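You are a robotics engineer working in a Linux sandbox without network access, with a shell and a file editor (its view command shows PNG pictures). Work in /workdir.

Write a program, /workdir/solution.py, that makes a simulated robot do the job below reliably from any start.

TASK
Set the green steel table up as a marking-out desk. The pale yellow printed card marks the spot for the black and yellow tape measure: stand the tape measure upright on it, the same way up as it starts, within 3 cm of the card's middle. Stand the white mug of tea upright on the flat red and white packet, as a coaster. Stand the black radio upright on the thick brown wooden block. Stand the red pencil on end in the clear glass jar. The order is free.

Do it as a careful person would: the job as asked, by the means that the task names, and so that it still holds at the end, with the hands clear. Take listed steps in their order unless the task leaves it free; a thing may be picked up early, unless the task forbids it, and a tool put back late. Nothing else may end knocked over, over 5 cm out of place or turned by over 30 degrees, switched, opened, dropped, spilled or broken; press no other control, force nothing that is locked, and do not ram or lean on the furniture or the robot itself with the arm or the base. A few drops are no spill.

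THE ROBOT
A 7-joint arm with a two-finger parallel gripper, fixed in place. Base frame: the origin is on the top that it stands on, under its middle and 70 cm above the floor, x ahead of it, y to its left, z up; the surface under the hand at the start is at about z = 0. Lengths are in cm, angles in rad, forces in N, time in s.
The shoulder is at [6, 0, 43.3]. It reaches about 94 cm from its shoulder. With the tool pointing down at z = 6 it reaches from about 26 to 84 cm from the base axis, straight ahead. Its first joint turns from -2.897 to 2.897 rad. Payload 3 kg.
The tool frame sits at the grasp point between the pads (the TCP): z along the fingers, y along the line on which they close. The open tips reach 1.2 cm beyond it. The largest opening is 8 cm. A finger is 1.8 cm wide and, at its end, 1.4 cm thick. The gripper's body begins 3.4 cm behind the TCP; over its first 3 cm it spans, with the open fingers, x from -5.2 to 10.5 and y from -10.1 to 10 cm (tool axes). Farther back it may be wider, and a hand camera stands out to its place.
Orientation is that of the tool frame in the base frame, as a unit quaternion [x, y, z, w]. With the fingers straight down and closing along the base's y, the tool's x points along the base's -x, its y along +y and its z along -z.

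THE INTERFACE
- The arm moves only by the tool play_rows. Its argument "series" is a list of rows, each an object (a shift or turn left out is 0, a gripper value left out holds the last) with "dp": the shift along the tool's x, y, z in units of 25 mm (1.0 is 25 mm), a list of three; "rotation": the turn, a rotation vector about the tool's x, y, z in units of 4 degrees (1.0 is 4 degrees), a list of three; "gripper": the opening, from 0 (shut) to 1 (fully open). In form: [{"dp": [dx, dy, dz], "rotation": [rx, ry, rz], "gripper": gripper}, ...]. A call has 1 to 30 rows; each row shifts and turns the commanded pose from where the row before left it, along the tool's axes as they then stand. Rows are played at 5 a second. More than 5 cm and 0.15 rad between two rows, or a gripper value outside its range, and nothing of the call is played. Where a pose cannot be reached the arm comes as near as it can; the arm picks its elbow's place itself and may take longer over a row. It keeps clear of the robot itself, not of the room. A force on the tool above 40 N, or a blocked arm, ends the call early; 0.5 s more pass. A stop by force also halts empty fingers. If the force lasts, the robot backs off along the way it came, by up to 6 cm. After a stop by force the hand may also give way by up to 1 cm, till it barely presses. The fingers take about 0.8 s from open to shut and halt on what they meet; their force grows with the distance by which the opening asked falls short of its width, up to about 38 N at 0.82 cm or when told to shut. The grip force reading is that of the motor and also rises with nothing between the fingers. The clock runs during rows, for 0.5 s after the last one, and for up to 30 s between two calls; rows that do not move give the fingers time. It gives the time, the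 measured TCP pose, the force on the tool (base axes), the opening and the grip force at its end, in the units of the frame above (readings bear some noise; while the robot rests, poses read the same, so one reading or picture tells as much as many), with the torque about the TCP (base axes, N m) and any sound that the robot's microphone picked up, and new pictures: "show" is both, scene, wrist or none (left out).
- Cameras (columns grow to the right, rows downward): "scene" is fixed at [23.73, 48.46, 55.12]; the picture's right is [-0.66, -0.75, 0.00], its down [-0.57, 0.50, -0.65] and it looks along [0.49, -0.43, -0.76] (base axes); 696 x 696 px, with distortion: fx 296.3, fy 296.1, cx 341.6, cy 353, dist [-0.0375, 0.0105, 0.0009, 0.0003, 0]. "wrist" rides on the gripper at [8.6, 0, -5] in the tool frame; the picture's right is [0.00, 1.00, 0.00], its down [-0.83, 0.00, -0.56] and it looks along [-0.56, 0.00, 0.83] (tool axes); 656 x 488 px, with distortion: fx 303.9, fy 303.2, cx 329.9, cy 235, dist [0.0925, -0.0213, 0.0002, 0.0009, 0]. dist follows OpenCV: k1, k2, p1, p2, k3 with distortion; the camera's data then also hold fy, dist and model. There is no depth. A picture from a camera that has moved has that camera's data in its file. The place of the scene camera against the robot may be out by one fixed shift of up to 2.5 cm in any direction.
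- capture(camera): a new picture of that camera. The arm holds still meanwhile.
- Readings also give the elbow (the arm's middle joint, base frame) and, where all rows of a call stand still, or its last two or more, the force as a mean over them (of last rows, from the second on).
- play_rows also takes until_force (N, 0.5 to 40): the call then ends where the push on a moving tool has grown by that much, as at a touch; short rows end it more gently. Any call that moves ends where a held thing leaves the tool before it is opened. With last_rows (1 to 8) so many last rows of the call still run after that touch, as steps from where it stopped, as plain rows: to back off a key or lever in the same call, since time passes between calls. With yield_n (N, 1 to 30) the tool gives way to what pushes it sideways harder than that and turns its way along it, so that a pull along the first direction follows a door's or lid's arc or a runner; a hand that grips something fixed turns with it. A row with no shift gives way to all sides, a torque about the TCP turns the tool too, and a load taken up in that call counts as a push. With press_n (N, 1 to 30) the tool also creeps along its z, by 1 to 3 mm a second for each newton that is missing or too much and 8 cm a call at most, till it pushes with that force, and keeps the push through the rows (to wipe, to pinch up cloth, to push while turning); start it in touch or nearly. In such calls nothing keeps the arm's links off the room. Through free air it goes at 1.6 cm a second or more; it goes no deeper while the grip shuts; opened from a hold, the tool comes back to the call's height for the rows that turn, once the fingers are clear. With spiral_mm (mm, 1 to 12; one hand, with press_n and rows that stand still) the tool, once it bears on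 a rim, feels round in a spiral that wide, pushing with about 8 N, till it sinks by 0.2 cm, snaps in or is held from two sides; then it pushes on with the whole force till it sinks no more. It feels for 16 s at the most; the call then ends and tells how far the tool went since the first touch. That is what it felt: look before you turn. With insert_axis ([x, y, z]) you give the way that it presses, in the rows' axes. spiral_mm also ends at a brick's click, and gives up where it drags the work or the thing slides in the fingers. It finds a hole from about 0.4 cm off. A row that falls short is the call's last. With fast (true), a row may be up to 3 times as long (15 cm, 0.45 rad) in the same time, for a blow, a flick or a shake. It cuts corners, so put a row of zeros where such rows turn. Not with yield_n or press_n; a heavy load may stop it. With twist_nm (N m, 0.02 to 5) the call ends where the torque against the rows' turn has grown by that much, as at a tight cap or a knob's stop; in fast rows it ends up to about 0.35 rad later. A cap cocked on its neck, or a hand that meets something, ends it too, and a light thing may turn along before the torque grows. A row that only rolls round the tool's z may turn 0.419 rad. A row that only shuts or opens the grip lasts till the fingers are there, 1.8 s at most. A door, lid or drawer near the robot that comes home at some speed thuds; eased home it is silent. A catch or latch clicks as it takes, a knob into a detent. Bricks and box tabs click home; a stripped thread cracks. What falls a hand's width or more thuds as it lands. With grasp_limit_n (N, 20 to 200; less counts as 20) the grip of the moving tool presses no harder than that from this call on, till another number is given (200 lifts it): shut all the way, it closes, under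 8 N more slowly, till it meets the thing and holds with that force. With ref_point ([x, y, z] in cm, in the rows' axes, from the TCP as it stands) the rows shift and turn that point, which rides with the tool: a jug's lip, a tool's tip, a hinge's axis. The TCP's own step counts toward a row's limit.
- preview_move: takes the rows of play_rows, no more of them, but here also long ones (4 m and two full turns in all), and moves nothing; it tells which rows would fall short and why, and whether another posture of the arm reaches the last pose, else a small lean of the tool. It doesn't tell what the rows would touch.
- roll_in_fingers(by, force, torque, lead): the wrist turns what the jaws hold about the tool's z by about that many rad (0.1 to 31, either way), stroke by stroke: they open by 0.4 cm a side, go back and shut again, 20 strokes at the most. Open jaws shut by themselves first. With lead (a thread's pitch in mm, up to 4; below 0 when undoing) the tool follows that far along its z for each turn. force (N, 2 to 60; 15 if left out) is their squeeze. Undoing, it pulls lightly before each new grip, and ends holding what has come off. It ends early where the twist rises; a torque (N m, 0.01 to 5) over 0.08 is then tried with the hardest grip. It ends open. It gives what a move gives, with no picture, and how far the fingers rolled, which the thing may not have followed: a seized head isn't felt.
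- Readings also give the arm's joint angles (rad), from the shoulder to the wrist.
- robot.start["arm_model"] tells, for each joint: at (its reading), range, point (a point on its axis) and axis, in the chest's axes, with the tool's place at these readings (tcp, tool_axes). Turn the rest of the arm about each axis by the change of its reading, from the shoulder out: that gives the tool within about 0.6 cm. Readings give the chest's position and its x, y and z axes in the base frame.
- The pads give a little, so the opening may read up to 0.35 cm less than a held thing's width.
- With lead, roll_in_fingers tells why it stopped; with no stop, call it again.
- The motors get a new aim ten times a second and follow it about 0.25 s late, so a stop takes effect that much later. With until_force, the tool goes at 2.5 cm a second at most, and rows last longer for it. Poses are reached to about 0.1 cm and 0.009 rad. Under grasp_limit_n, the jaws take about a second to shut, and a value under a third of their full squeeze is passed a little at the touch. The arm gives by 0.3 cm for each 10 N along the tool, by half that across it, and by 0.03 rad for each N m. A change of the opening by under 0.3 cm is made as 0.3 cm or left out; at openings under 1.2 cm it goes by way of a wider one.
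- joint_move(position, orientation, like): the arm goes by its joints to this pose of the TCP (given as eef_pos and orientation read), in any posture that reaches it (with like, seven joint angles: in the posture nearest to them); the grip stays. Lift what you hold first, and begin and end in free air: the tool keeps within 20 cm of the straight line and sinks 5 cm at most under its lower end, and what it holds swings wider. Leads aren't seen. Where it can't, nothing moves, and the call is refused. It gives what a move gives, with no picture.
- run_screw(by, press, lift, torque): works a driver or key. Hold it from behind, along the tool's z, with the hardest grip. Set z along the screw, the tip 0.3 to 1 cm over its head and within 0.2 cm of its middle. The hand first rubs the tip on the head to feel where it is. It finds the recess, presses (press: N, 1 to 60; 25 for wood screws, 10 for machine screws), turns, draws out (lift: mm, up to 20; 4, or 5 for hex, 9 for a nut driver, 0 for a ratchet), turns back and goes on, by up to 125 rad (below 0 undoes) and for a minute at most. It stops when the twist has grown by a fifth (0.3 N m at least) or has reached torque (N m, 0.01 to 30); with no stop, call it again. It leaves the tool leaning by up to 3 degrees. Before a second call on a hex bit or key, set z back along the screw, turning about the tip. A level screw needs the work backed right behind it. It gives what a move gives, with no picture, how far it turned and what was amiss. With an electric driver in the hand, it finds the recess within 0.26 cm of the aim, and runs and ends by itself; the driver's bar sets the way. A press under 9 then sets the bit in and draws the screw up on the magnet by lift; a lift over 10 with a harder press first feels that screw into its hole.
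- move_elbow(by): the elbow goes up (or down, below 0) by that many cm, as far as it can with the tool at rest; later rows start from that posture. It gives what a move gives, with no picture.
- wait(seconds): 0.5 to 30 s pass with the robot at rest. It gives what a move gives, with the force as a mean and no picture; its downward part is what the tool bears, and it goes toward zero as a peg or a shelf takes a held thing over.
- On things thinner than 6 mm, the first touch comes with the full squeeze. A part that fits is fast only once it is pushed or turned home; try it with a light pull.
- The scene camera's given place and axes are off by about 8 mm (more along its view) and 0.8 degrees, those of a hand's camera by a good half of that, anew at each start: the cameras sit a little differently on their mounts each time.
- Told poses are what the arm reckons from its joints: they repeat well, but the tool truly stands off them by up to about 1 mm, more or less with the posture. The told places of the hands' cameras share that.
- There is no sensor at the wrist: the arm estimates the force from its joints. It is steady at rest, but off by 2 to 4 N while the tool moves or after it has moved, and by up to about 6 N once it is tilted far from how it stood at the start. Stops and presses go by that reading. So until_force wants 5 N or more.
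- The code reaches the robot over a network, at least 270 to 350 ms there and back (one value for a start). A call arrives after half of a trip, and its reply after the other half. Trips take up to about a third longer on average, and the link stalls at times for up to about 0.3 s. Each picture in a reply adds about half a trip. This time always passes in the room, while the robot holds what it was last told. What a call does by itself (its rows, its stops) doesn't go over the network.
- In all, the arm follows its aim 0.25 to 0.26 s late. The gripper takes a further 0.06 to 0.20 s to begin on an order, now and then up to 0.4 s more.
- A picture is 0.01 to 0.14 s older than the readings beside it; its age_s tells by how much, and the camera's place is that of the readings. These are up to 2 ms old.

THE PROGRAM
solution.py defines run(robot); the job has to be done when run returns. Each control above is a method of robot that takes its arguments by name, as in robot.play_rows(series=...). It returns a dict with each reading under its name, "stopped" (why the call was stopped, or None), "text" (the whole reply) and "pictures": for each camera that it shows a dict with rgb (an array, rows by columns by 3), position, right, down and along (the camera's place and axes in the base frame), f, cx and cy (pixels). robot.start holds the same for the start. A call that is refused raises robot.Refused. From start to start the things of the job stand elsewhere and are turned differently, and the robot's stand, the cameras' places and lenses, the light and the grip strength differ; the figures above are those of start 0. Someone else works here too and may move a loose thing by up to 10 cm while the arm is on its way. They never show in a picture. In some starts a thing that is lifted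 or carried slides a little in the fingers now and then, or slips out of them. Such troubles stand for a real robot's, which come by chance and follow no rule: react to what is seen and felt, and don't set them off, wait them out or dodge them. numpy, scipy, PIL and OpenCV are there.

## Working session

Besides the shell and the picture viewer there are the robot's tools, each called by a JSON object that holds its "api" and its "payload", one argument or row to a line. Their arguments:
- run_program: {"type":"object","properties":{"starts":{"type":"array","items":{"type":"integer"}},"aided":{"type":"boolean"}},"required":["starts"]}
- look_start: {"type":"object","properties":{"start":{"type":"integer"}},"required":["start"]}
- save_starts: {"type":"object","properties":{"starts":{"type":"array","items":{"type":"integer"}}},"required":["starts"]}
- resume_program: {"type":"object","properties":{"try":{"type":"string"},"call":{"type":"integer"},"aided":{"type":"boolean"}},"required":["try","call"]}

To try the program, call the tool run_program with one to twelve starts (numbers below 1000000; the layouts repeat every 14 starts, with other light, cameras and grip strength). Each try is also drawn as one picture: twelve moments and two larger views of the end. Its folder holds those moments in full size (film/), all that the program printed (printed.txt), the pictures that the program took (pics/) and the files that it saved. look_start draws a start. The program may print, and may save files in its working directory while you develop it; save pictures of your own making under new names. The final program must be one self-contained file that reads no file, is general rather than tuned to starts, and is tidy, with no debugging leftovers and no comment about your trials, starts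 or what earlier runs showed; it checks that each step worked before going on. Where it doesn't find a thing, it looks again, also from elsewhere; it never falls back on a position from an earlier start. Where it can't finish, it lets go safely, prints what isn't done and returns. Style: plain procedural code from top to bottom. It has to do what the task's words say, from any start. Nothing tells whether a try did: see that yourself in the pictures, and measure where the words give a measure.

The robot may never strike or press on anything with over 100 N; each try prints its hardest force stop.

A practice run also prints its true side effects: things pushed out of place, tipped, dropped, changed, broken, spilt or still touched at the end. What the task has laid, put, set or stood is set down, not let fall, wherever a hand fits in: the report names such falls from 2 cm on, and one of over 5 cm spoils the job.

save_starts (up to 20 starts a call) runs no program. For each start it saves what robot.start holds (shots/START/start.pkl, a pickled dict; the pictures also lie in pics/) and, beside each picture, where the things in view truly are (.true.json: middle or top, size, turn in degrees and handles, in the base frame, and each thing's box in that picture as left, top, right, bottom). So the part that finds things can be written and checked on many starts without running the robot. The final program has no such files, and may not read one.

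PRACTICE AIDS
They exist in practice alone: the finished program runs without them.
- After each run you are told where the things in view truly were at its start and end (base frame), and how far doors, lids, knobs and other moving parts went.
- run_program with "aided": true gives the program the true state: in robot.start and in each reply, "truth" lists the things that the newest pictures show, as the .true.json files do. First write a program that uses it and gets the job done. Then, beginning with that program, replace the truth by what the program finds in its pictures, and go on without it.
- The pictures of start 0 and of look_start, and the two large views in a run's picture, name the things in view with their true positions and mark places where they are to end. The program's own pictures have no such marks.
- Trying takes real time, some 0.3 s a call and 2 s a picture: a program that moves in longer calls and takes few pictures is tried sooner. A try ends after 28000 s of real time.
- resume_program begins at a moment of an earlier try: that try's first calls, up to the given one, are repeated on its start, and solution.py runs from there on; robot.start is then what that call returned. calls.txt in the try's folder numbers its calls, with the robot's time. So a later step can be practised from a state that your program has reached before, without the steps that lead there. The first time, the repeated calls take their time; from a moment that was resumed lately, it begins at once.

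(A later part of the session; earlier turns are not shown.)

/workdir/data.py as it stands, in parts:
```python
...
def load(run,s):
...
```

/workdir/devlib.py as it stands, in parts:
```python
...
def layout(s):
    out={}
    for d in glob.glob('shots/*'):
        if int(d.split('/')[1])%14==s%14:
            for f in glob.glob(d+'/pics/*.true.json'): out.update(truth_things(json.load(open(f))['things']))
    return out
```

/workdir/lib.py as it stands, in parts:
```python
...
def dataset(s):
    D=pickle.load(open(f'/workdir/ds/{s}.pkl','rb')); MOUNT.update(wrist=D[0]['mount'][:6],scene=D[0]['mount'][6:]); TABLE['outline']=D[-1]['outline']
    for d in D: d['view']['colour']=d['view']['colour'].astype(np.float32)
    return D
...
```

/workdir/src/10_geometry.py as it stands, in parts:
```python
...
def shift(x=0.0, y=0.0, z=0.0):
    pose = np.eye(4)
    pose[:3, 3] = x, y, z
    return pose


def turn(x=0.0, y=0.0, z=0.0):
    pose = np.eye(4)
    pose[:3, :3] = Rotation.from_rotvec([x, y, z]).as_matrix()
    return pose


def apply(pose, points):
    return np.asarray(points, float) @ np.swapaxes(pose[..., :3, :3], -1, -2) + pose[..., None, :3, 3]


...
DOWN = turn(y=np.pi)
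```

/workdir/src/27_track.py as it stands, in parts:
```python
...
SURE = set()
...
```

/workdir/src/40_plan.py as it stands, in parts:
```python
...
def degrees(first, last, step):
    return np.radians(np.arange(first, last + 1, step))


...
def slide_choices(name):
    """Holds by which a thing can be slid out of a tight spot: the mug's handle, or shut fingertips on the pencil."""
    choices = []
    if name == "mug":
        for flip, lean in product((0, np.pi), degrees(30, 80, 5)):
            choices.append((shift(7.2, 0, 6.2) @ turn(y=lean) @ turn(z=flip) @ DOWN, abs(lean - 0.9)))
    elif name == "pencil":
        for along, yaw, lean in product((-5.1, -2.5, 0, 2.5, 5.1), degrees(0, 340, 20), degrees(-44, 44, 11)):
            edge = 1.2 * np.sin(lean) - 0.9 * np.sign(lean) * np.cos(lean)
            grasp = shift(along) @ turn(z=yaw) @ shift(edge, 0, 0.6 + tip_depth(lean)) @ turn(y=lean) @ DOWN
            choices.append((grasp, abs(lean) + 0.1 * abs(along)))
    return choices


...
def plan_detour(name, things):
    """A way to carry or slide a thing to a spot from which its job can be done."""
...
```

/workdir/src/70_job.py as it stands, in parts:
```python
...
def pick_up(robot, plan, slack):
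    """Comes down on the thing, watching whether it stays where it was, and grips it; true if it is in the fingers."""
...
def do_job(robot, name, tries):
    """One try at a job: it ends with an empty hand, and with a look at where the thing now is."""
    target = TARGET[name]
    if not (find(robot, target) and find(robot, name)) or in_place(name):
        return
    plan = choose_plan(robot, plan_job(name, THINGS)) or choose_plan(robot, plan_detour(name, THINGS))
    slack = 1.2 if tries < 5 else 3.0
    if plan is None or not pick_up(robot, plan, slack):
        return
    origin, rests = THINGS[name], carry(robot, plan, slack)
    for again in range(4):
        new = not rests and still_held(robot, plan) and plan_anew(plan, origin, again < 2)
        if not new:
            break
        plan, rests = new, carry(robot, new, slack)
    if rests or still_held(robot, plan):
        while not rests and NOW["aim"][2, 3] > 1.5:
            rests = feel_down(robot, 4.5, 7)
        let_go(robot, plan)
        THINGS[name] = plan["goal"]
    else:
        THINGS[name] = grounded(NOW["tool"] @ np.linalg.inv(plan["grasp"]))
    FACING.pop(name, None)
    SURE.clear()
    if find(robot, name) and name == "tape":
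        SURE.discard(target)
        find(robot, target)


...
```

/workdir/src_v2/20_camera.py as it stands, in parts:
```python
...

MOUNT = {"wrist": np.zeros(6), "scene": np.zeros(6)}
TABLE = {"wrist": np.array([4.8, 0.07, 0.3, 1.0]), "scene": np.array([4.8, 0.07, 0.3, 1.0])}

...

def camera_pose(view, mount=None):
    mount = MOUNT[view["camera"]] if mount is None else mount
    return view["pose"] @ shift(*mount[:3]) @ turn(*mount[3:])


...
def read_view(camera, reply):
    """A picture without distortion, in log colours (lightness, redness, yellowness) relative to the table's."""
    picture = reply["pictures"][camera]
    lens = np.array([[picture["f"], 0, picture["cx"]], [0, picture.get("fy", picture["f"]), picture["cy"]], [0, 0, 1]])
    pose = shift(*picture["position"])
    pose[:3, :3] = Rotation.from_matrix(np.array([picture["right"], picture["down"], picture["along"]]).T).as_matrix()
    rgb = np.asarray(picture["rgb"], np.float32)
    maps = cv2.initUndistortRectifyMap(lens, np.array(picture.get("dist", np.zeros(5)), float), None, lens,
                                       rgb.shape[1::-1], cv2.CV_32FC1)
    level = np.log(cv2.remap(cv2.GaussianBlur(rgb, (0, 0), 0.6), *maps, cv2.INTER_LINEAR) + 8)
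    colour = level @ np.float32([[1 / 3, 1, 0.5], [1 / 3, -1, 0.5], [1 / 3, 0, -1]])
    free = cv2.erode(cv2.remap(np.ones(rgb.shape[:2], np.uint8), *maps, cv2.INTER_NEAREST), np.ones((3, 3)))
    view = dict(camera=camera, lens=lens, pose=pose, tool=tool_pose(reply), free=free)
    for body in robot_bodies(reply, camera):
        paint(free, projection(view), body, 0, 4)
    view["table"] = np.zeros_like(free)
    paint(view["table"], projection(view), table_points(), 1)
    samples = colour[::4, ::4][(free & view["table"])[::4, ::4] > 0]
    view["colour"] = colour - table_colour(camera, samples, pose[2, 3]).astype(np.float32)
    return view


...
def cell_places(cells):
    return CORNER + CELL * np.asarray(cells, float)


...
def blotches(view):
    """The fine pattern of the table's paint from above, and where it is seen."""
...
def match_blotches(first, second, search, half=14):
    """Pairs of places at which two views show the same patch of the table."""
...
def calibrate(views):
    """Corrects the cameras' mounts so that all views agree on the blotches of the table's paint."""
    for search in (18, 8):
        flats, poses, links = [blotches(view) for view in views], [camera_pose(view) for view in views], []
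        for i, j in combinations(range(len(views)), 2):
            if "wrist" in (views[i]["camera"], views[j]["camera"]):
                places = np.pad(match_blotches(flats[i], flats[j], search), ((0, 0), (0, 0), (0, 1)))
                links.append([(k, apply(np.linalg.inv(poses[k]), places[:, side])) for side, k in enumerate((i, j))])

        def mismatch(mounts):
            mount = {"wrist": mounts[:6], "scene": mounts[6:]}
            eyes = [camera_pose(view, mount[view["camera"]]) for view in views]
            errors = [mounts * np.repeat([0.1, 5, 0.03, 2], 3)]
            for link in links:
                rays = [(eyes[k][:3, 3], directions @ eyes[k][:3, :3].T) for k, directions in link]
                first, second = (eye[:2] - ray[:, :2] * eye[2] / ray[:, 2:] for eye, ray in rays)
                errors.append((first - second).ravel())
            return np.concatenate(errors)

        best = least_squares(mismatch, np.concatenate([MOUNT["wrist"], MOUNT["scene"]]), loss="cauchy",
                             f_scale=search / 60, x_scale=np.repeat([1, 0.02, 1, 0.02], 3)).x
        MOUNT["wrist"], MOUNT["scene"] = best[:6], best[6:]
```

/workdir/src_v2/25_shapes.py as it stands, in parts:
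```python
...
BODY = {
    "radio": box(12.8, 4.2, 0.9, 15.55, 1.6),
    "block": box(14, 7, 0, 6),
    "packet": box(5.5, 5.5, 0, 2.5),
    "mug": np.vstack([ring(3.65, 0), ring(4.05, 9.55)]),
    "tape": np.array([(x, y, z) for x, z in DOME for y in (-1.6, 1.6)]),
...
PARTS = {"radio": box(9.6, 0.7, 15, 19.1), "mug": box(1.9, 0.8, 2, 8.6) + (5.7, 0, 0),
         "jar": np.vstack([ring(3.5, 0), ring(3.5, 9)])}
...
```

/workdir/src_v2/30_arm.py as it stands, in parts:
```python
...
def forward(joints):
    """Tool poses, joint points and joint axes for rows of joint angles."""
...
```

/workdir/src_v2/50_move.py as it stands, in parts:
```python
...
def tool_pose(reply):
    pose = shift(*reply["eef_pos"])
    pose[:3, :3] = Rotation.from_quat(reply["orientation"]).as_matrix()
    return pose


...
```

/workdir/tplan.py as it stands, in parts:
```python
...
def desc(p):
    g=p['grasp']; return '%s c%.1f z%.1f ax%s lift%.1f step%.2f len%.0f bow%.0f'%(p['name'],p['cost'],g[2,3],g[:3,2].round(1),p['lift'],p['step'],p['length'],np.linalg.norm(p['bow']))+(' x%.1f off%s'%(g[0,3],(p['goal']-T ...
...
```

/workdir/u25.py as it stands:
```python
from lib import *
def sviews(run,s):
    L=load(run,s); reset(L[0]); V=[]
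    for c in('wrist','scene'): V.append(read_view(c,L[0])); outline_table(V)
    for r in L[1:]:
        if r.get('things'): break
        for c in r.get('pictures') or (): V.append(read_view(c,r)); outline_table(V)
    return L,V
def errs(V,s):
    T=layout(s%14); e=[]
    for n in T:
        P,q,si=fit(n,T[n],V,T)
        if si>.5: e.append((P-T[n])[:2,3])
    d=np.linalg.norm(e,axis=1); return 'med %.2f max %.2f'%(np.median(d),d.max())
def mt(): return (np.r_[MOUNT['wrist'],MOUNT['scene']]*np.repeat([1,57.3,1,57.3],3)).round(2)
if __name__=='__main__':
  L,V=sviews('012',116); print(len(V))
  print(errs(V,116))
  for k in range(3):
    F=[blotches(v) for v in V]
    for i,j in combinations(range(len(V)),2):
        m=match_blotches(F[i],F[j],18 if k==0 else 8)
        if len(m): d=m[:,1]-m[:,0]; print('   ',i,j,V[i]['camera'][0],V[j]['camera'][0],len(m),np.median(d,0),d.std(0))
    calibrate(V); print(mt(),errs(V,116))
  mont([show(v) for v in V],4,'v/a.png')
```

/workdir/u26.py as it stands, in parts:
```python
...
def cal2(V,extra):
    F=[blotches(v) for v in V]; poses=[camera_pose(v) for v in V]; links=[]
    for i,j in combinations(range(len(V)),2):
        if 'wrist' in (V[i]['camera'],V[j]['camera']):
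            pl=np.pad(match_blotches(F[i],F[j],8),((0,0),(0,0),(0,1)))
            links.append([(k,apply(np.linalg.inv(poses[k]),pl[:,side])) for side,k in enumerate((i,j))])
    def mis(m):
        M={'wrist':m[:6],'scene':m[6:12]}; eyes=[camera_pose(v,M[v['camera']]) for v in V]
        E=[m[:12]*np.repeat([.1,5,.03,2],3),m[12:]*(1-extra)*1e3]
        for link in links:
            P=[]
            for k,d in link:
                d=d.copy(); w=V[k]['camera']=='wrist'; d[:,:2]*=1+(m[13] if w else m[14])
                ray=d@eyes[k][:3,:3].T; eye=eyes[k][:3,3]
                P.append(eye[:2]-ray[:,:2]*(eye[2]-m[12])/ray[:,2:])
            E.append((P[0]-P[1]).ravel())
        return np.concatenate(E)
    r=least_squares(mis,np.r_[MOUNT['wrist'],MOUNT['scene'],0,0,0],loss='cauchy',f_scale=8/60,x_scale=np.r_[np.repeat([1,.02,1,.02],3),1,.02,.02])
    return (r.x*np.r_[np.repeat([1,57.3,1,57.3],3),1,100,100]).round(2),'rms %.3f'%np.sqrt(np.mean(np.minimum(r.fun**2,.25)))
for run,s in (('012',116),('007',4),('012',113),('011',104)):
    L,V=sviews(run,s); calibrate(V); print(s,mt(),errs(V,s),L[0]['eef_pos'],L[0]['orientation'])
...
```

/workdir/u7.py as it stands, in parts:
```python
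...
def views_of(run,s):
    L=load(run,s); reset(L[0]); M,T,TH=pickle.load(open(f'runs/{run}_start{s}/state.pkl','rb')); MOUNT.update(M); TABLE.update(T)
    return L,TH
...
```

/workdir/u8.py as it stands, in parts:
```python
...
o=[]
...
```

View /workdir/v/a.png

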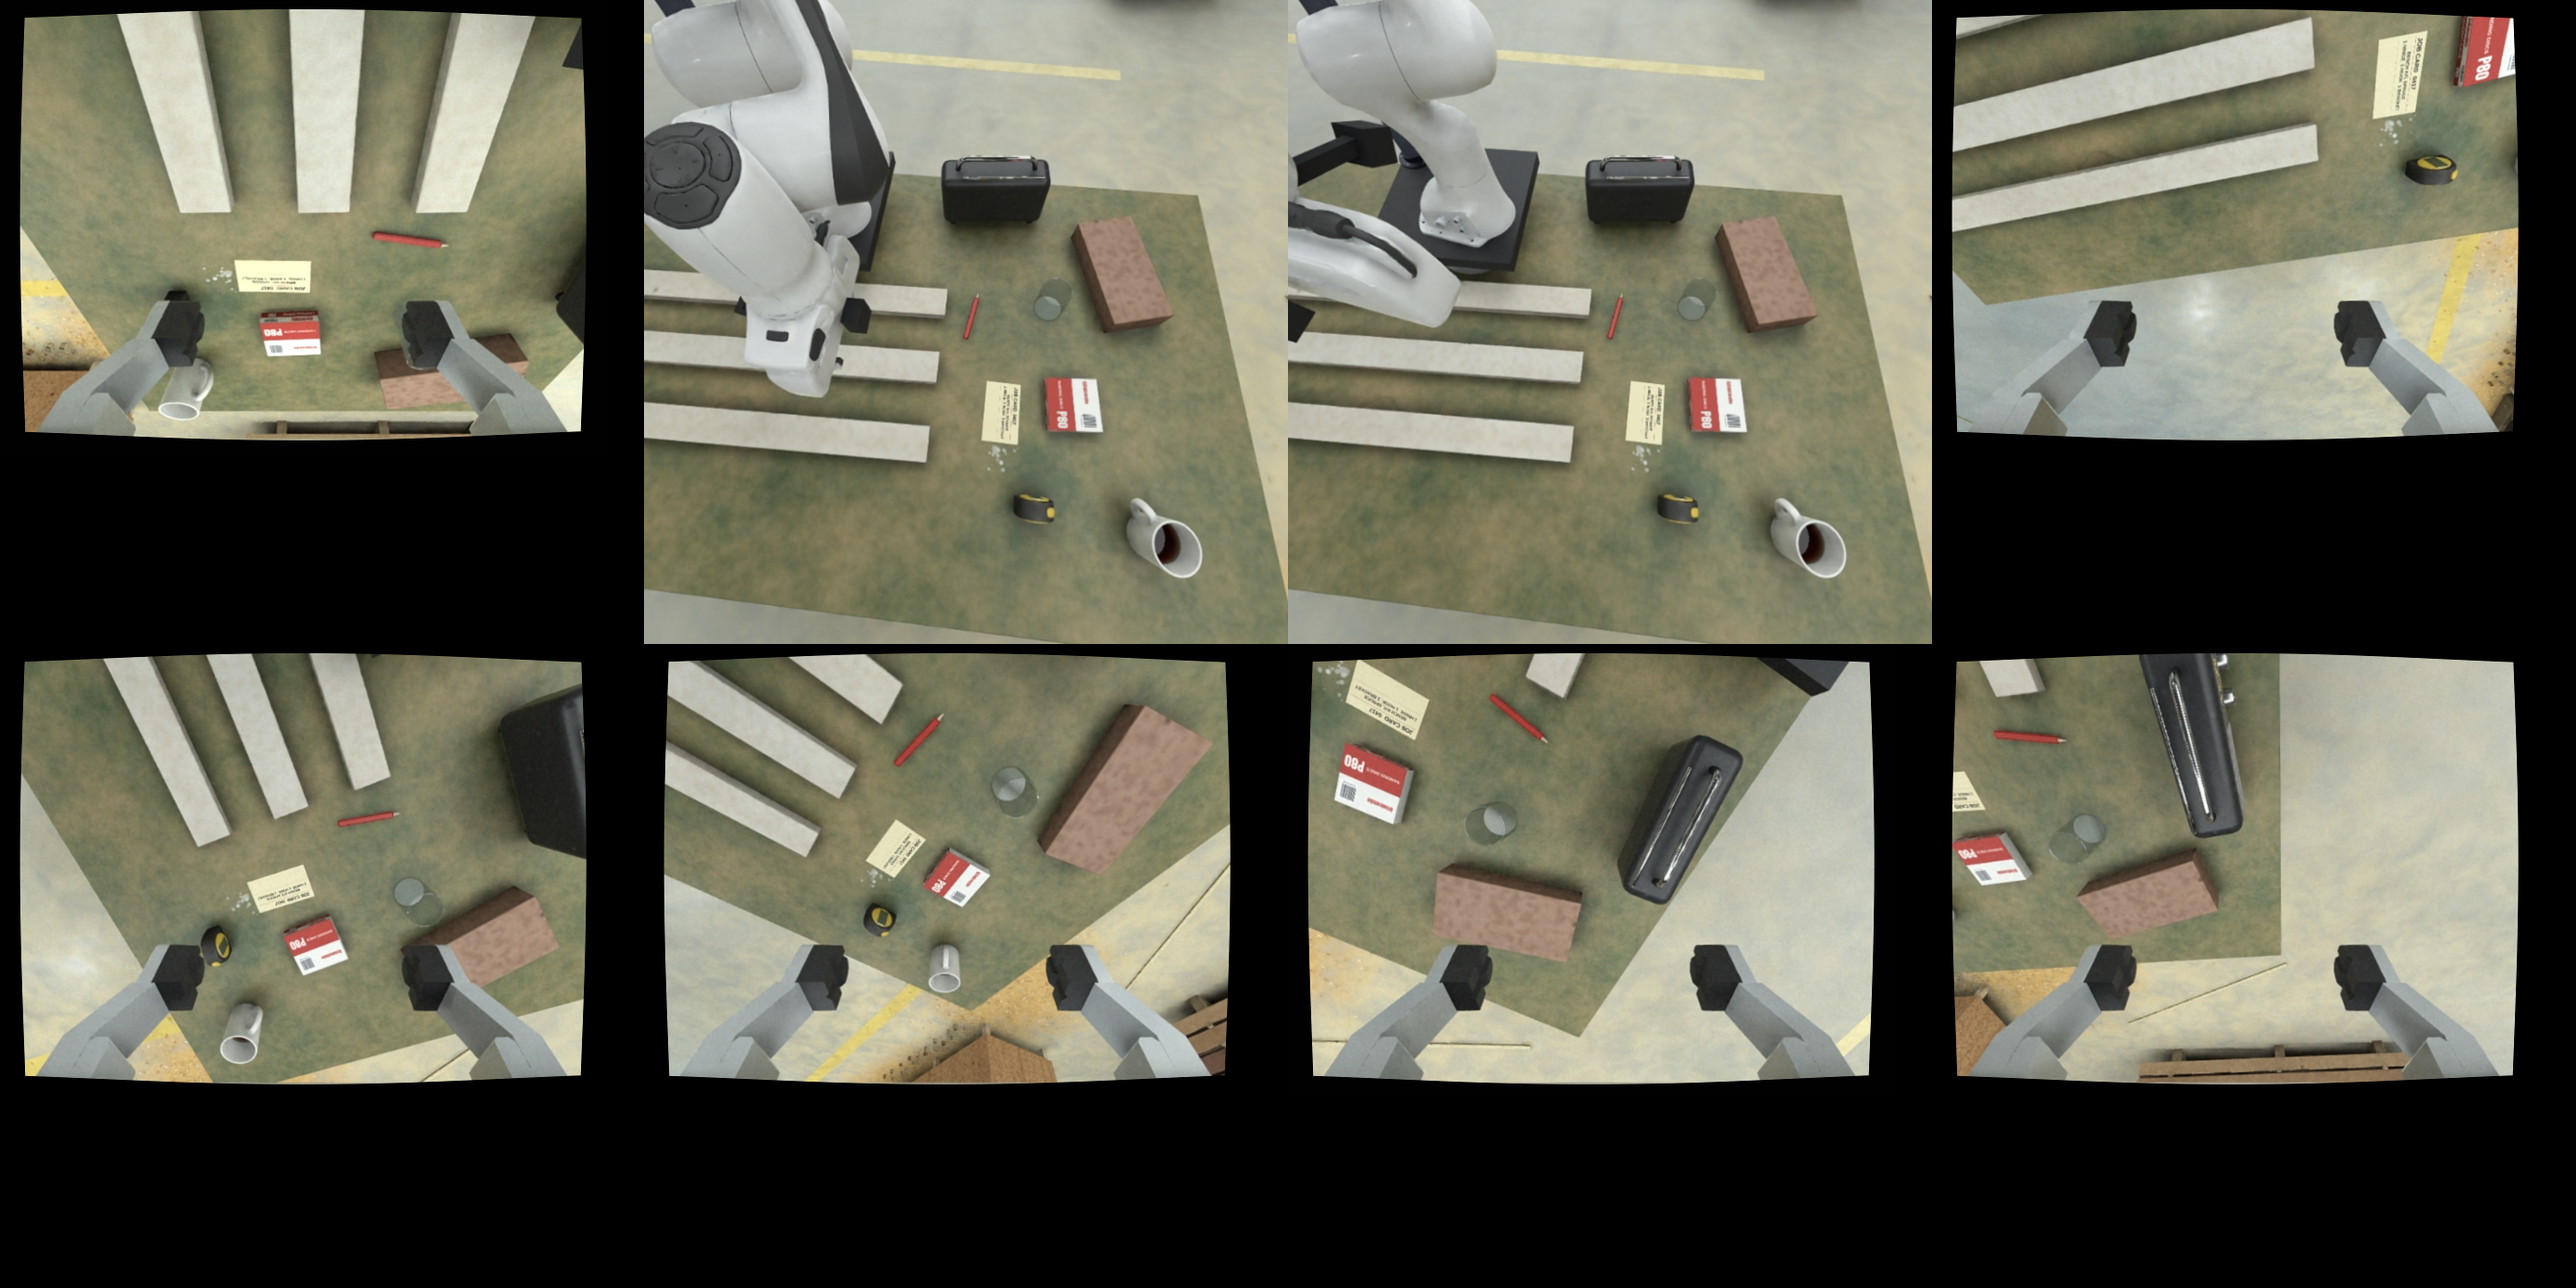

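```bash
cd /workdir && sed -i 's/^for run,s in/if __name__=="__main__":\n for run,s in/; ' u26.py && cat > u27.py <<'E'
from u26 import *
L,V=sviews('012',116)
for k in (0,3,4,5,6,7):
    W=V[:k]+V[k+1:]; MOUNT.update(wrist=np.zeros(6),scene=np.zeros(6)); calibrate(W); print('without',k,mt(),errs(W,116),cal2(W,np.zeros(3))[1])
for r in L[:12]:
    if r.get('pictures'):
        v=read_view('wrist',r); M=np.linalg.inv(v['tool'])@v['pose']; print(r['eef_pos'],r['orientation'],M[:3,3].round(3),Rotation.from_matrix(M[:3,:3]).as_rotvec(degrees=True), r['pictures']['wrist']['age_s'], (forward(np.array([r['joint angles']]))[0][0]-v['tool'])[:3,3])
E
OMP_NUM_THREADS=1 python u27.py; for s in 0 1 2 3 4 5 6 7 8 9 10 11 12 13 18; do python -c "
import pickle;s=pickle.load(open('shots/$s/start.pkl','rb'));print($s,s['eef_pos'],s['orientation'],s['joint angles'])"; done; grep -m3 "#" runs/012_start116/dev.txt
```

```text
without 0 [-0.    0.29 -1.59  0.26 -0.06  0.73 -0.41  1.43 -1.58 -0.87  0.48  1.71] med 0.81 max 1.34 rms 0.091
without 3 [-0.08 -0.15 -1.44  0.03 -0.01  0.67 -0.65  1.33 -1.27 -0.92  0.6   1.64] med 0.65 max 1.13 rms 0.163
without 4 [ 0.02  0.08 -1.27  0.33 -0.14  0.69 -0.5   1.23 -1.04 -0.93  0.49  1.71] med 0.62 max 0.92 rms 0.121
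without 5 [-0.09 -0.11 -1.43  0.06  0.07  0.65 -0.4   1.4  -1.26 -0.83  0.43  1.63] med 0.59 max 0.99 rms 0.154
without 6 [-0.09 -0.13 -1.43  0.09  0.02  0.65 -0.57  1.26 -1.23 -0.92  0.54  1.62] med 0.55 max 1.02 rms 0.154
without 7 [-0.03 -0.19 -1.35  0.01 -0.07  0.74 -0.59  1.29 -1.18 -0.95  0.56  1.72] med 0.69 max 1.11 rms 0.156
[21.14, -35.56, 28.79] [-0.003, 1.0, -0.003, -0.001] [ 8.53 -0.03 -4.97] [-26.89 -26.74  87.12] 0.091 [ 0.02 -0.01 -0.04]
[18.99, -39.93, 48.03] [0.768, 0.64, 0.015, -0.011] [ 8.56  0.   -5.01] [-26.75 -26.78  87.17] 0.098 [-0.08 -0.03  0.01]
[34.15, -31.23, 47.98] [0.167, 0.975, 0.026, -0.148] [ 8.58 -0.01 -5.01] [-26.83 -26.72  87.09] 0.114 [0.01 0.01 0.03]
[44.39, -17.07, 48.0] [0.445, 0.895, 0.008, -0.018] [ 8.54 -0.02 -5.02] [-26.8  -26.75  87.04] 0.11 [-0.04 -0.03 -0.03]
[48.01, 0.03, 47.95] [-0.245, 0.958, -0.036, -0.143] [ 8.55 -0.01 -5.  ] [-26.86 -26.79  87.11] 0.1 [ 0.04 -0.01 -0.  ]
[44.36, 17.1, 47.98] [0.04, 0.999, -0.001, -0.02] [ 8.56  0.03 -4.99] [-26.78 -26.81  87.13] 0.099 [ 0.02 -0.06 -0.01]
0 [50.63, 8.77, 30.75] [0.0, 1.0, 0.0, 0.0] [0.164, -0.084, 0.03, 2.524, 0.003, 0.702, 0.192]
1 [9.66, -40.19, 38.08] [-0.001, 1.0, 0.0, 0.0] [-1.48, -0.375, 0.0, 2.602, 0.0, 0.913, -1.48]
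2 [38.51, 15.26, 36.9] [0.0, 1.0, 0.0, 0.0] [0.408, -0.508, 0.031, 2.747, 0.019, 0.902, 0.424]
3 [22.45, 37.3, 35.09] [-0.001, 1.0, -0.001, 0.0] [1.133, -0.309, 0.024, 2.628, 0.009, 0.824, 1.147]
4 [45.46, -14.65, 34.03] [0.001, 1.0, 0.0, -0.001] [0.12, -0.278, -0.483, 2.597, -0.18, 0.801, -0.22]
5 [45.07, 17.9, 30.94] [0.0, 1.0, 0.0, 0.0] [0.389, -0.157, 0.04, 2.602, 0.01, 0.696, 0.422]
6 [30.73, 37.52, 37.42] [0.0, 1.0, 0.0, 0.0] [0.967, -0.22, 0.021, 2.473, 0.007, 0.888, 0.984]
7 [54.43, 3.29, 31.3] [0.0, 1.0, 0.0, 0.0] [0.061, -0.01, 0.007, 2.419, 0.0, 0.735, 0.066]
8 [43.71, 9.77, 36.49] [-0.001, 1.0, 0.0, 0.0] [0.23, -0.394, 0.024, 2.667, 0.012, 0.869, 0.243]
9 [28.23, -45.91, 35.16] [-0.001, 1.0, 0.001, 0.0] [-1.1, -0.01, -0.021, 2.3, 0.0, 0.852, -1.122]
10 [48.52, -1.2, 28.78] [-0.001, 1.0, 0.0, 0.0] [0.133, -0.12, -0.164, 2.63, -0.033, 0.63, -0.005]
11 [46.46, 14.0, 38.68] [0.0, 1.0, 0.0, 0.0] [0.3, -0.305, 0.031, 2.522, 0.012, 0.925, 0.325]
12 [37.65, -32.02, 30.38] [0.0, 1.0, 0.0, 0.0] [-0.785, -0.087, -0.005, 2.541, -0.002, 0.688, -0.791]
13 [48.38, -3.83, 32.3] [0.001, 1.0, 0.0, 0.001] [0.021, -0.201, -0.113, 2.604, -0.033, 0.735, -0.065]
18 [32.57, -45.04, 34.78] [0.0, 1.0, -0.001, 0.0] [-1.031, 0.03, -0.007, 2.262, 0.0, 0.848, -1.038]
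   #1 play_ 6  t2 [21.19, -35.55, 39.98] F [-1.0, -0.4, -0.4] gap 7.99 q [-1.1, -0.5, -0.0, 2.6, -0.0, 1.0, -1.2]
   #2 joint 0  t5 [18.98, -39.93, 48.03] F [0.5, 0.0, -1.1] gap 7.99 q [-1.2, -0.4, -0.0, 2.4, 0.0, 1.2, 0.5]
   #3 play_ 1 both t6 [18.99, -39.93, 48.03] F [0.1, 0.1, -1.1] gap 7.99 q [-1.2, -0.4, -0.0, 2.4, 0.0, 1.2, 0.5]
```

```bash
cd /workdir && cat > u28.py <<'E'
from u25 import *
def sviews2(run,s):
    L,V=sviews(run,s); R=[L[0]]*2+[r for r in L[1:] if not r.get('things') for c in (r.get('pictures') or ())]
    for v,r in zip(V,R): v['q']=np.array(r['joint angles'])
    return L,V
def cal3(V,mode):
    F=[blotches(v) for v in V]; poses=[camera_pose(v) for v in V]; links=[]
    for i,j in combinations(range(len(V)),2):
        if 'wrist' in (V[i]['camera'],V[j]['camera']):
            pl=np.pad(match_blotches(F[i],F[j],8),((0,0),(0,0),(0,1)))
            links.append([(k,apply(np.linalg.inv(poses[k]),pl[:,side])) for side,k in enumerate((i,j))])
    Q=np.array([v['q'] for v in V]); T0=np.linalg.inv(forward(Q)[0]); n={'none':0,'joints':7,'lens':6,'tilt':3,'each':3*len(V)}[mode]
    def mis(m):
        M={'wrist':m[:6],'scene':m[6:12]}; eyes=[camera_pose(v,M[v['camera']]) for v in V]; x=m[12:]
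        if mode=='joints': D=forward(Q+x)[0]@T0; eyes=[d@e if v['camera']=='wrist' else e for d,e,v in zip(D,eyes,V)]
        if mode=='each': eyes=[e@turn(*d) if v['camera']=='wrist' else e for d,e,v in zip(x.reshape(-1,3),eyes,V)]
        if mode=='tilt': eyes=[shift(z=50*x[2])@turn(x[0],x[1])@e for e in eyes]
        E=[m[:12]*np.repeat([.1,5,.03,2],3),x*(20 if mode in('joints','each') else 3)]
        for link in links:
            P=[]
            for k,d in link:
                d=d/d[:,2:]
                if mode=='lens' and V[k]['camera']=='wrist':
                    r2=(d[:,:2]**2).sum(1,keepdims=True); d[:,:2]=d[:,:2]*(1+x[:2]+x[4]*r2+x[5]*r2**2)+x[2:4]
                ray=d@eyes[k][:3,:3].T; eye=eyes[k][:3,3]
                P.append(eye[:2]-ray[:,:2]*eye[2]/ray[:,2:])
            E.append((P[0]-P[1]).ravel())
        return np.concatenate(E)
    r=least_squares(mis,np.r_[MOUNT['wrist'],MOUNT['scene'],np.zeros(n)],loss='cauchy',f_scale=8/60,x_scale=np.r_[np.repeat([1,.02,1,.02],3),np.full(n,.02)])
    return (r.x[:12]*np.repeat([1,57.3,1,57.3],3)).round(2),(r.x[12:]*1000).round(1),'rms %.3f'%np.sqrt(np.mean(np.minimum(r.fun**2,.25)))
if __name__=='__main__':
  for run,s in (('012',116),('007',4),('011',104)):
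    L,V=sviews2(run,s); calibrate(V); print(s,mt(),errs(V,s))
    for mode in('none','joints','lens','tilt','each'): print('   ',mode,*cal3(V,mode))
E
OMP_NUM_THREADS=1 python u28.py
```

```text
116 [-0.02 -0.08 -1.42  0.08 -0.03  0.67 -0.5   1.33 -1.28 -0.9   0.51  1.66] med 0.65 max 1.09
    none [-0.02 -0.07 -1.42  0.09 -0.04  0.67 -0.48  1.32 -1.29 -0.91  0.5   1.66] [] rms 0.156
    joints [ 0.16 -0.01 -1.18  0.25 -0.07  0.   -0.04  1.07 -0.54 -0.76  0.19  1.18] [0.2 1.  2.  0.1 7.  2.3 0.9] rms 0.054
    lens [-0.11 -0.37 -2.91 -0.55 -0.06  0.7  -0.54  1.31 -1.4  -0.94  0.56  1.65] [-26.1 -30.1   1.9  -5.2  16.7 -14.1] rms 0.143
    tilt [ 0.11  0.36 -2.11  0.16  0.    0.56 -0.34  0.98 -1.93 -0.93  0.46  1.5 ] [ 2.5  2.9 -8.6] rms 0.151
    each [ 0.2   0.01 -1.29  0.34  0.    0.37 -0.19  1.22 -0.89 -0.8   0.25  1.36] [-2.  -3.7  2.7  0.   0.  -0.   0.   0.  -0.   0.9 -0.3 -0.2 -2.3  2.3  0.2  2.5 -0.9 -0.6 -1.3  3.1 -0.1  2.9 -0.6 -1.3] rms 0.050
4 [-0.08  0.09 -0.57 -0.01 -0.02  0.35 -0.49 -0.83 -0.52 -1.07  0.7  -0.35] med 0.25 max 0.33
    none [-0.08  0.09 -0.57 -0.01 -0.02  0.35 -0.49 -0.83 -0.52 -1.07  0.7  -0.35] [] rms 0.053
    joints [ 2.15  0.34 -0.48  0.01 -8.01 12.   -0.46 -0.86 -0.54 -1.07  0.68 -0.39] [   0.1   -0.4   -1.     1.2    0.4   -1.5 -248.3] rms 0.051
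    lens [-0.13  0.04 -0.83 -0.09 -0.05  0.36 -0.49 -0.81 -0.53 -1.06  0.7  -0.35] [-4.1 -4.5  1.4 -0.3 -0.7  0.5] rms 0.051
    tilt [-0.04  0.19 -0.69  0.03 -0.01  0.31 -0.49 -1.03 -0.51 -1.12  0.69 -0.35] [ 1.3 -1.3 -3.7] rms 0.051
    each [-0.    0.13 -0.66 -0.02  0.01  0.33 -0.49 -0.88 -0.53 -1.03  0.69 -0.37] [-0.4  0.3  0.6  0.   0.   0.   0.   0.   0.   1.2 -1.3 -0.2  0.3 -0.1 -0.5  0.8  0.3  0.4 -1.6  0.1 -0.3  0.   0.   0.  -0.3  0.7  0.4] rms 0.049
104 [ 0.48  0.08  0.75 -0.15 -0.39 -0.33 -0.53  0.54 -0.18 -0.36  0.15 -0.08] med 0.18 max 0.53
    none [ 0.48  0.08  0.75 -0.15 -0.39 -0.33 -0.53  0.54 -0.18 -0.35  0.15 -0.08] [] rms 0.055
    joints [ 0.46  0.05  0.9  -0.21 -0.42 -0.18 -0.47  0.45  0.23 -0.32  0.27  0.03] [-0.3 -3.2 -0.4  6.6 -1.  -1.2  0.1] rms 0.051
    lens [ 0.39  0.04  0.74 -0.12 -0.4  -0.32 -0.5   0.53 -0.18 -0.36  0.12 -0.09] [-0.7 -0.4  1.7  1.4  1.5 -0.6] rms 0.053
    tilt [ 0.45 -0.05  0.94 -0.19 -0.43 -0.26 -0.55  0.62  0.03 -0.35  0.15  0.01] [0.2 1.3 6.1] rms 0.054
    each [ 0.49  0.05  0.91 -0.05 -0.46 -0.26 -0.61  0.52  0.05 -0.34  0.25 -0.01] [-2.3 -2.2 -0.3 -0.  -0.   0.   0.   0.   0.   0.8 -0.2 -0.3  1.1  2.4 -0.   1.3 -0.2 -1.  -0.1  1.9  0.9 -0.2 -0.3  0.2 -0.5  0.6  0.3 -1.2 -0.9 -0.3 -0.   0.  -0.   0.8 -1.5  0.2] rms 0.047
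```

```bash
cd /workdir && cp -r src src_v3 && python - <<'E'
p='src/20_camera.py'; s=open(p).read()
s=s.replace('''MOUNT = {"wrist": np.zeros(6), "scene": np.zeros(6)}
''','''# The shift and turn of the hand camera, those of the scene camera, and the reading errors of two wrist joints.
MOUNT = np.zeros(14)
''')
s=s.replace('''def camera_pose(view, mount=None):
    mount = MOUNT[view["camera"]] if mount is None else mount
    return view["pose"] @ shift(*mount[:3]) @ turn(*mount[3:])
''','''def mount_effect(camera, pose, reply):
    """The matrix that makes of MOUNT the shift and the turn of this camera, in its own axes."""
    if camera == "scene":
        return np.eye(6, 14, 6)
    _, points, axes = forward(np.array([reply["joint angles"]], float))
    twists = np.array([np.cross(axes[0, 4:6], pose[:3, 3] - points[0, 4]), axes[0, 4:6]]) @ pose[:3, :3]
    return np.hstack([np.eye(6, 12), np.hstack(twists).T])


def camera_pose(view, mount=MOUNT):
    error = view["effect"] @ mount
    return view["pose"] @ shift(*error[:3]) @ turn(*error[3:])
''')
s=s.replace('''view = dict(camera=camera, lens=lens, pose=pose, tool=tool_pose(reply), free=free)''','''view = dict(camera=camera, lens=lens, pose=pose, effect=mount_effect(camera, pose, reply), tool=tool_pose(reply), free=free)''')
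s=s.replace('''        def mismatch(mounts):
            mount = {"wrist": mounts[:6], "scene": mounts[6:]}
            eyes = [camera_pose(view, mount[view["camera"]]) for view in views]
            errors = [mounts * np.repeat([0.1, 5, 0.03, 2], 3)]
''','''        def mismatch(mount):
            eyes = [camera_pose(view, mount) for view in views]
            errors = [mount * np.repeat([0.1, 5, 0.03, 2, 30], (3, 3, 3, 3, 2))]
''')
s=s.replace('''        best = least_squares(mismatch, np.concatenate([MOUNT["wrist"], MOUNT["scene"]]), loss="cauchy",
                             f_scale=search / 60, x_scale=np.repeat([1, 0.02, 1, 0.02], 3)).x
        MOUNT["wrist"], MOUNT["scene"] = best[:6], best[6:]
''','''        MOUNT[:] = least_squares(mismatch, MOUNT, loss="cauchy", f_scale=search / 60,
                                 x_scale=np.repeat([1, 0.02, 1, 0.02], (3, 3, 3, 5))).x
''')
open(p,'w').write(s)
p='src/dev_log.py'; s=open(p).read()
s=s.replace("(np.r_[MOUNT['wrist'],MOUNT['scene']]*np.repeat([1,57.3,1,57.3],3))","(MOUNT*np.repeat([1,57.3,1,57.3,1000],(3,3,3,3,2)))"); open(p,'w').write(s)
p='lib.py'; s=open(p).read()
s=s.replace("MOUNT.update(wrist=np.zeros(6),scene=np.zeros(6));","MOUNT[:]=0;").replace("MOUNT.update(wrist=D[0]['mount'][:6],scene=D[0]['mount'][6:]);","MOUNT[:12]=D[0]['mount'];"); open(p,'w').write(s)
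p='u7.py'; s=open(p).read()
s=s.replace("MOUNT.update(M);","MOUNT[:]=np.r_[M['wrist'],M['scene'],0,0] if isinstance(M,dict) else M;"); open(p,'w').write(s)
p='u25.py'; s=open(p).read()
s=s.replace("(np.r_[MOUNT['wrist'],MOUNT['scene']]*np.repeat([1,57.3,1,57.3],3))","(MOUNT*np.repeat([1,57.3,1,57.3,1000],(3,3,3,3,2)))"); open(p,'w').write(s)
E
cat > u29.py <<'E'
from u25 import *
import re
runs=[re.search(r'(\d+)_start(\d+)',f).groups() for f in sorted(glob.glob('runs/01[12]_start*/dev.txt')+glob.glob('runs/007_start*/dev.txt'))]
for run,s in runs[int(sys.argv[1])::2]:
    s=int(s); L,V=sviews(run,s); M=pickle.load(open(f'runs/{run}_start{s}/state.pkl','rb'))[0]
    MOUNT[:]=np.r_[M['wrist'],M['scene'],0,0]; a=errs(V,s); MOUNT[:]=0; calibrate(V); print(s,a,'->',errs(V,s),mt(),flush=True)
E
OMP_NUM_THREADS=1 python u29.py 0 > o0.txt & OMP_NUM_THREADS=1 python u29.py 1 > o1.txt; wait; cat o0.txt o1.txt
```

```text
0 med 0.12 max 0.18 -> med 0.07 max 0.12 [-0.   -0.03  0.13 -0.22 -0.17 -0.07  1.2   0.72 -1.92 -0.58  0.6  -0.13  0.57  0.67]
3 med 0.10 max 0.26 -> med 0.10 max 0.17 [-0.26  0.03 -0.03 -0.13  0.01  0.06  1.5   1.18 -3.93 -0.19 -0.25  0.14 -0.08 -0.99]
5 med 0.05 max 0.15 -> med 0.05 max 0.11 [ 0.13  0.23 -0.56 -0.49  0.24 -0.35 -0.8   1.26 -1.95 -0.01  0.16  0.86  0.25  0.48]
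8 med 0.10 max 0.15 -> med 0.11 max 0.18 [ 0.14  0.6   0.63  0.05 -0.32  0.33  0.82  1.14 -1.46  0.39 -0.43 -0.15 -1.06  1.35]
105 med 0.08 max 0.22 -> med 0.08 max 0.20 [ 0.01  0.49 -0.85 -0.01 -0.09  0.04 -0.92  0.77 -1.15 -0.32 -0.71 -0.76  0.41 -0.05]
108 med 0.19 max 0.22 -> med 0.12 max 0.17 [-0.12  0.01 -0.04 -0.49  0.24 -0.54 -1.2  -1.04  1.62 -0.53  0.45 -0.25 -0.27 -0.88]
111 med 0.10 max 0.29 -> med 0.07 max 0.20 [-0.32 -0.51 -0.97 -0.13  0.16 -0.25  1.34 -0.24 -0.19  0.32  0.11 -0.72  0.54  0.32]
113 med 0.10 max 0.14 -> med 0.11 max 0.16 [ 0.46  0.17 -0.06  0.24  0.08 -0.01 -0.1  -1.17  1.85 -0.1  -0.38  0.24 -0.29 -0.31]
115 med 0.13 max 0.18 -> med 0.13 max 0.20 [-0.25  0.7   0.4  -0.1  -0.02 -0.06 -0.1  -1.27 -0.36 -0.3   0.02 -0.06  0.2  -0.21]
117 med 0.08 max 0.14 -> med 0.08 max 0.11 [ 0.19 -0.4   0.4   0.15 -0.06  0.07  1.81 -0.55  0.68 -0.1  -0.41 -0.56  0.37  0.33]
121 med 0.23 max 0.31 -> med 0.11 max 0.19 [ 0.1   0.05 -0.7  -0.11  0.26  0.49 -1.74 -0.48  0.92  0.81 -0.46 -0.39 -1.68 -0.37]
2 med 0.15 max 0.25 -> med 0.11 max 0.18 [-0.07  0.4  -0.62 -0.23  0.17 -0.19  1.64  0.62 -0.56 -0.27 -0.31 -0.08 -0.72  1.4 ]
4 med 0.25 max 0.33 -> med 0.20 max 0.25 [-0.04  0.12 -0.63  0.03 -0.02  0.28 -0.41 -0.89 -0.58 -1.08  0.67 -0.39  0.36 -1.11]
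7 med 0.11 max 0.23 -> med 0.14 max 0.19 [ 0.24  0.36 -0.43  0.18  0.54  0.35  1.1  -0.32  1.67 -0.42  0.31 -0.57 -1.28 -1.24]
104 med 0.18 max 0.53 -> med 0.15 max 0.28 [ 0.45  0.04  0.87 -0.19 -0.4  -0.26 -0.55  0.53  0.   -0.31  0.25 -0.05 -0.19  1.97]
107 med 0.08 max 0.18 -> med 0.08 max 0.17 [ 0.06 -0.33  0.74  0.04 -0.21  0.21  1.31 -0.82  0.79 -0.15  0.73 -0.42  0.27  0.12]
109 med 0.10 max 0.25 -> med 0.08 max 0.13 [ 0.1  -0.11  0.56 -0.25  0.25 -0.1  -0.4  -1.8   3.49 -0.02  0.65  0.24  1.6   0.39]
112 med 0.11 max 0.18 -> med 0.14 max 0.21 [-0.38 -0.31 -0.01 -0.27  0.39 -0.06 -1.9  -0.13  0.42 -0.58  0.2  -1.08 -0.38 -0.49]
114 med 0.12 max 0.17 -> med 0.11 max 0.17 [-0.01  0.27  0.15 -0.22  0.1   0.13  1.24  0.81  0.88  0.64  0.42  0.44  0.1  -0.36]
116 med 0.65 max 1.09 -> med 0.07 max 0.13 [ 0.2  -0.02 -1.12  0.24 -0.1  -0.01 -0.1   1.1  -0.52 -0.76  0.2   1.24  6.94  3.31]
119 med 0.15 max 0.24 -> med 0.13 max 0.21 [-0.27 -0.46  0.66 -0.11 -0.2   0.08  1.17 -0.51  0.35  0.12  0.32  0.34 -0.17  0.63]
```

```bash
cd /workdir && python - <<'E'
p='src/40_plan.py'; s=open(p).read()
s=s.replace('''        for flip, lean in product((0, np.pi), degrees(30, 80, 5)):
            choices.append((shift(7.2, 0, 6.2) @ turn(y=lean) @ turn(z=flip) @ DOWN, abs(lean - 0.9)))
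''','''        for flip, lean, back in product((0, np.pi), degrees(30, 80, 5), (0, 0.4, 0.8)):
            grasp = shift(7.2, 0, 6.2) @ turn(y=lean) @ shift(z=back) @ turn(z=flip) @ DOWN
            choices.append((grasp, abs(lean - 0.9) + 2 * back ** 2))
''')
open(p,'w').write(s)
p='src/70_job.py'; s=open(p).read()
s=s.replace('''    if plan is None or not pick_up(robot, plan, slack):
        return
''','''    if plan is None:
        SURE.discard(name)
    if plan is None or not pick_up(robot, plan, slack):
        return
''')
open(p,'w').write(s)
E
cat > u30.py <<'E'
from u7 import *
from tplan import desc
L,TH=views_of('012',116); T=dict([r for r in L if r.get('n')==45][0]['things'])
for d in (-.3,0,.3,.6,.9,1.2):
    T['mug']=shift(76.3+.75*d,-61.05-.65*d)@turn(z=np.radians(123)); P=plan_detour('mug',T)
    print(d,P and (desc(P[0]),P[0]['grasp'][:3,3],P[0]['joints'],P[0]['goal'][:2,3]))
E
OMP_NUM_THREADS=1 python u30.py
```

```text
-0.3 ('mug c6.7 z6.5 ax[-0.6  0.  -0.8] lift0.0 step1.00 len9 bow0', array([7.46, 0.  , 6.51]), array([-0.65,  1.51, -0.13,  0.77, -0.49,  0.24, -2.31]), array([ 68.08, -56.85]))
0 ('mug c7.1 z6.5 ax[-0.6  0.  -0.8] lift0.0 step1.00 len9 bow0', array([7.46, 0.  , 6.51]), array([-0.65,  1.54, -0.12,  0.71, -0.49,  0.26, -2.33]), array([ 68.3 , -57.05]))
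0.3 ('mug c7.7 z6.5 ax[-0.6  0.  -0.8] lift0.0 step1.00 len9 bow0', array([7.46, 0.  , 6.51]), array([-0.66,  1.57, -0.1 ,  0.65, -0.48,  0.29, -2.36]), array([ 68.52, -57.24]))
0.6 ('mug c8.5 z6.8 ax[-0.6  0.  -0.8] lift0.0 step1.00 len9 bow0', array([7.71, 0.  , 6.81]), array([-0.66,  1.56, -0.1 ,  0.67, -0.48,  0.29, -2.35]), array([ 68.75, -57.44]))
0.9 ('mug c9.3 z6.8 ax[-0.6  0.  -0.8] lift0.0 step1.00 len9 bow0', array([7.71, 0.  , 6.81]), array([-0.67,  1.61, -0.09,  0.58, -0.46,  0.33, -2.39]), array([ 68.97, -57.63]))
1.2 ('mug c10.6 z6.8 ax[-0.7  0.  -0.7] lift0.0 step1.00 len9 bow0', array([7.77, 0.  , 6.77]), array([-0.67,  1.66, -0.1 ,  0.51, -0.6 ,  0.27, -2.24]), array([ 69.2 , -57.83]))
```

```bash
cd /workdir && cat > u31.py <<'E'
from tplan import *
import matplotlib; matplotlib.use('Agg'); import matplotlib.pyplot as plt
fig,ax=plt.subplots(3,5,figsize=(20,13)); ax=ax.ravel()
for s in range(14):
    f=sorted(glob.glob('runs/0*_start*/state.pkl')); f=[x for x in f if int(x.split('start')[1].split('/')[0])%14==s]
    T=layout(s); a=ax[s]
    if f:
        M,TB,TH=pickle.load(open(f[-1],'rb')); o=TB['outline']; a.fill(o[:,0],o[:,1],'g',alpha=.2)
        c=cell_places(2*np.argwhere(TB['clutter']==0)); a.plot(c[:,0],c[:,1],',',color='gray')
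    for n,P in T.items():
        for b in [BODY[n]]+([PARTS[n]] if n=='mug' else []):
            h=cv2.convexHull(apply(P,b)[:,:2].astype(np.float32))[:,0]; a.fill(h[:,0],h[:,1],alpha=.7,color=dict(radio='k',block='brown',mug='b',packet='c',tape='orange',card='y',pencil='r',jar='m')[n])
    t=np.linspace(-2,2,50)
    for r in(30,78): a.plot(6+r*np.cos(t),r*np.sin(t),':k',lw=.5)
    a.set_xlim(-25,110); a.set_ylim(-90,90); a.set_aspect(1); a.set_title(str(s)+' '+(f[-1].split('/')[1] if f else 'none'))
    print(s,{n:(round(float(np.hypot(P[0,3]-6,P[1,3])))) for n,P in sorted(T.items())})
plt.tight_layout(); plt.savefig('v/a.png',dpi=75)
E
OMP_NUM_THREADS=1 python u31.py
```

```text
Traceback (most recent call last):
  File "/workdir/u31.py", line 2, in <module>
    import matplotlib; matplotlib.use('Agg'); import matplotlib.pyplot as plt
    ^^^^^^^^^^^^^^^^^
ModuleNotFoundError: No module named 'matplotlib'
```

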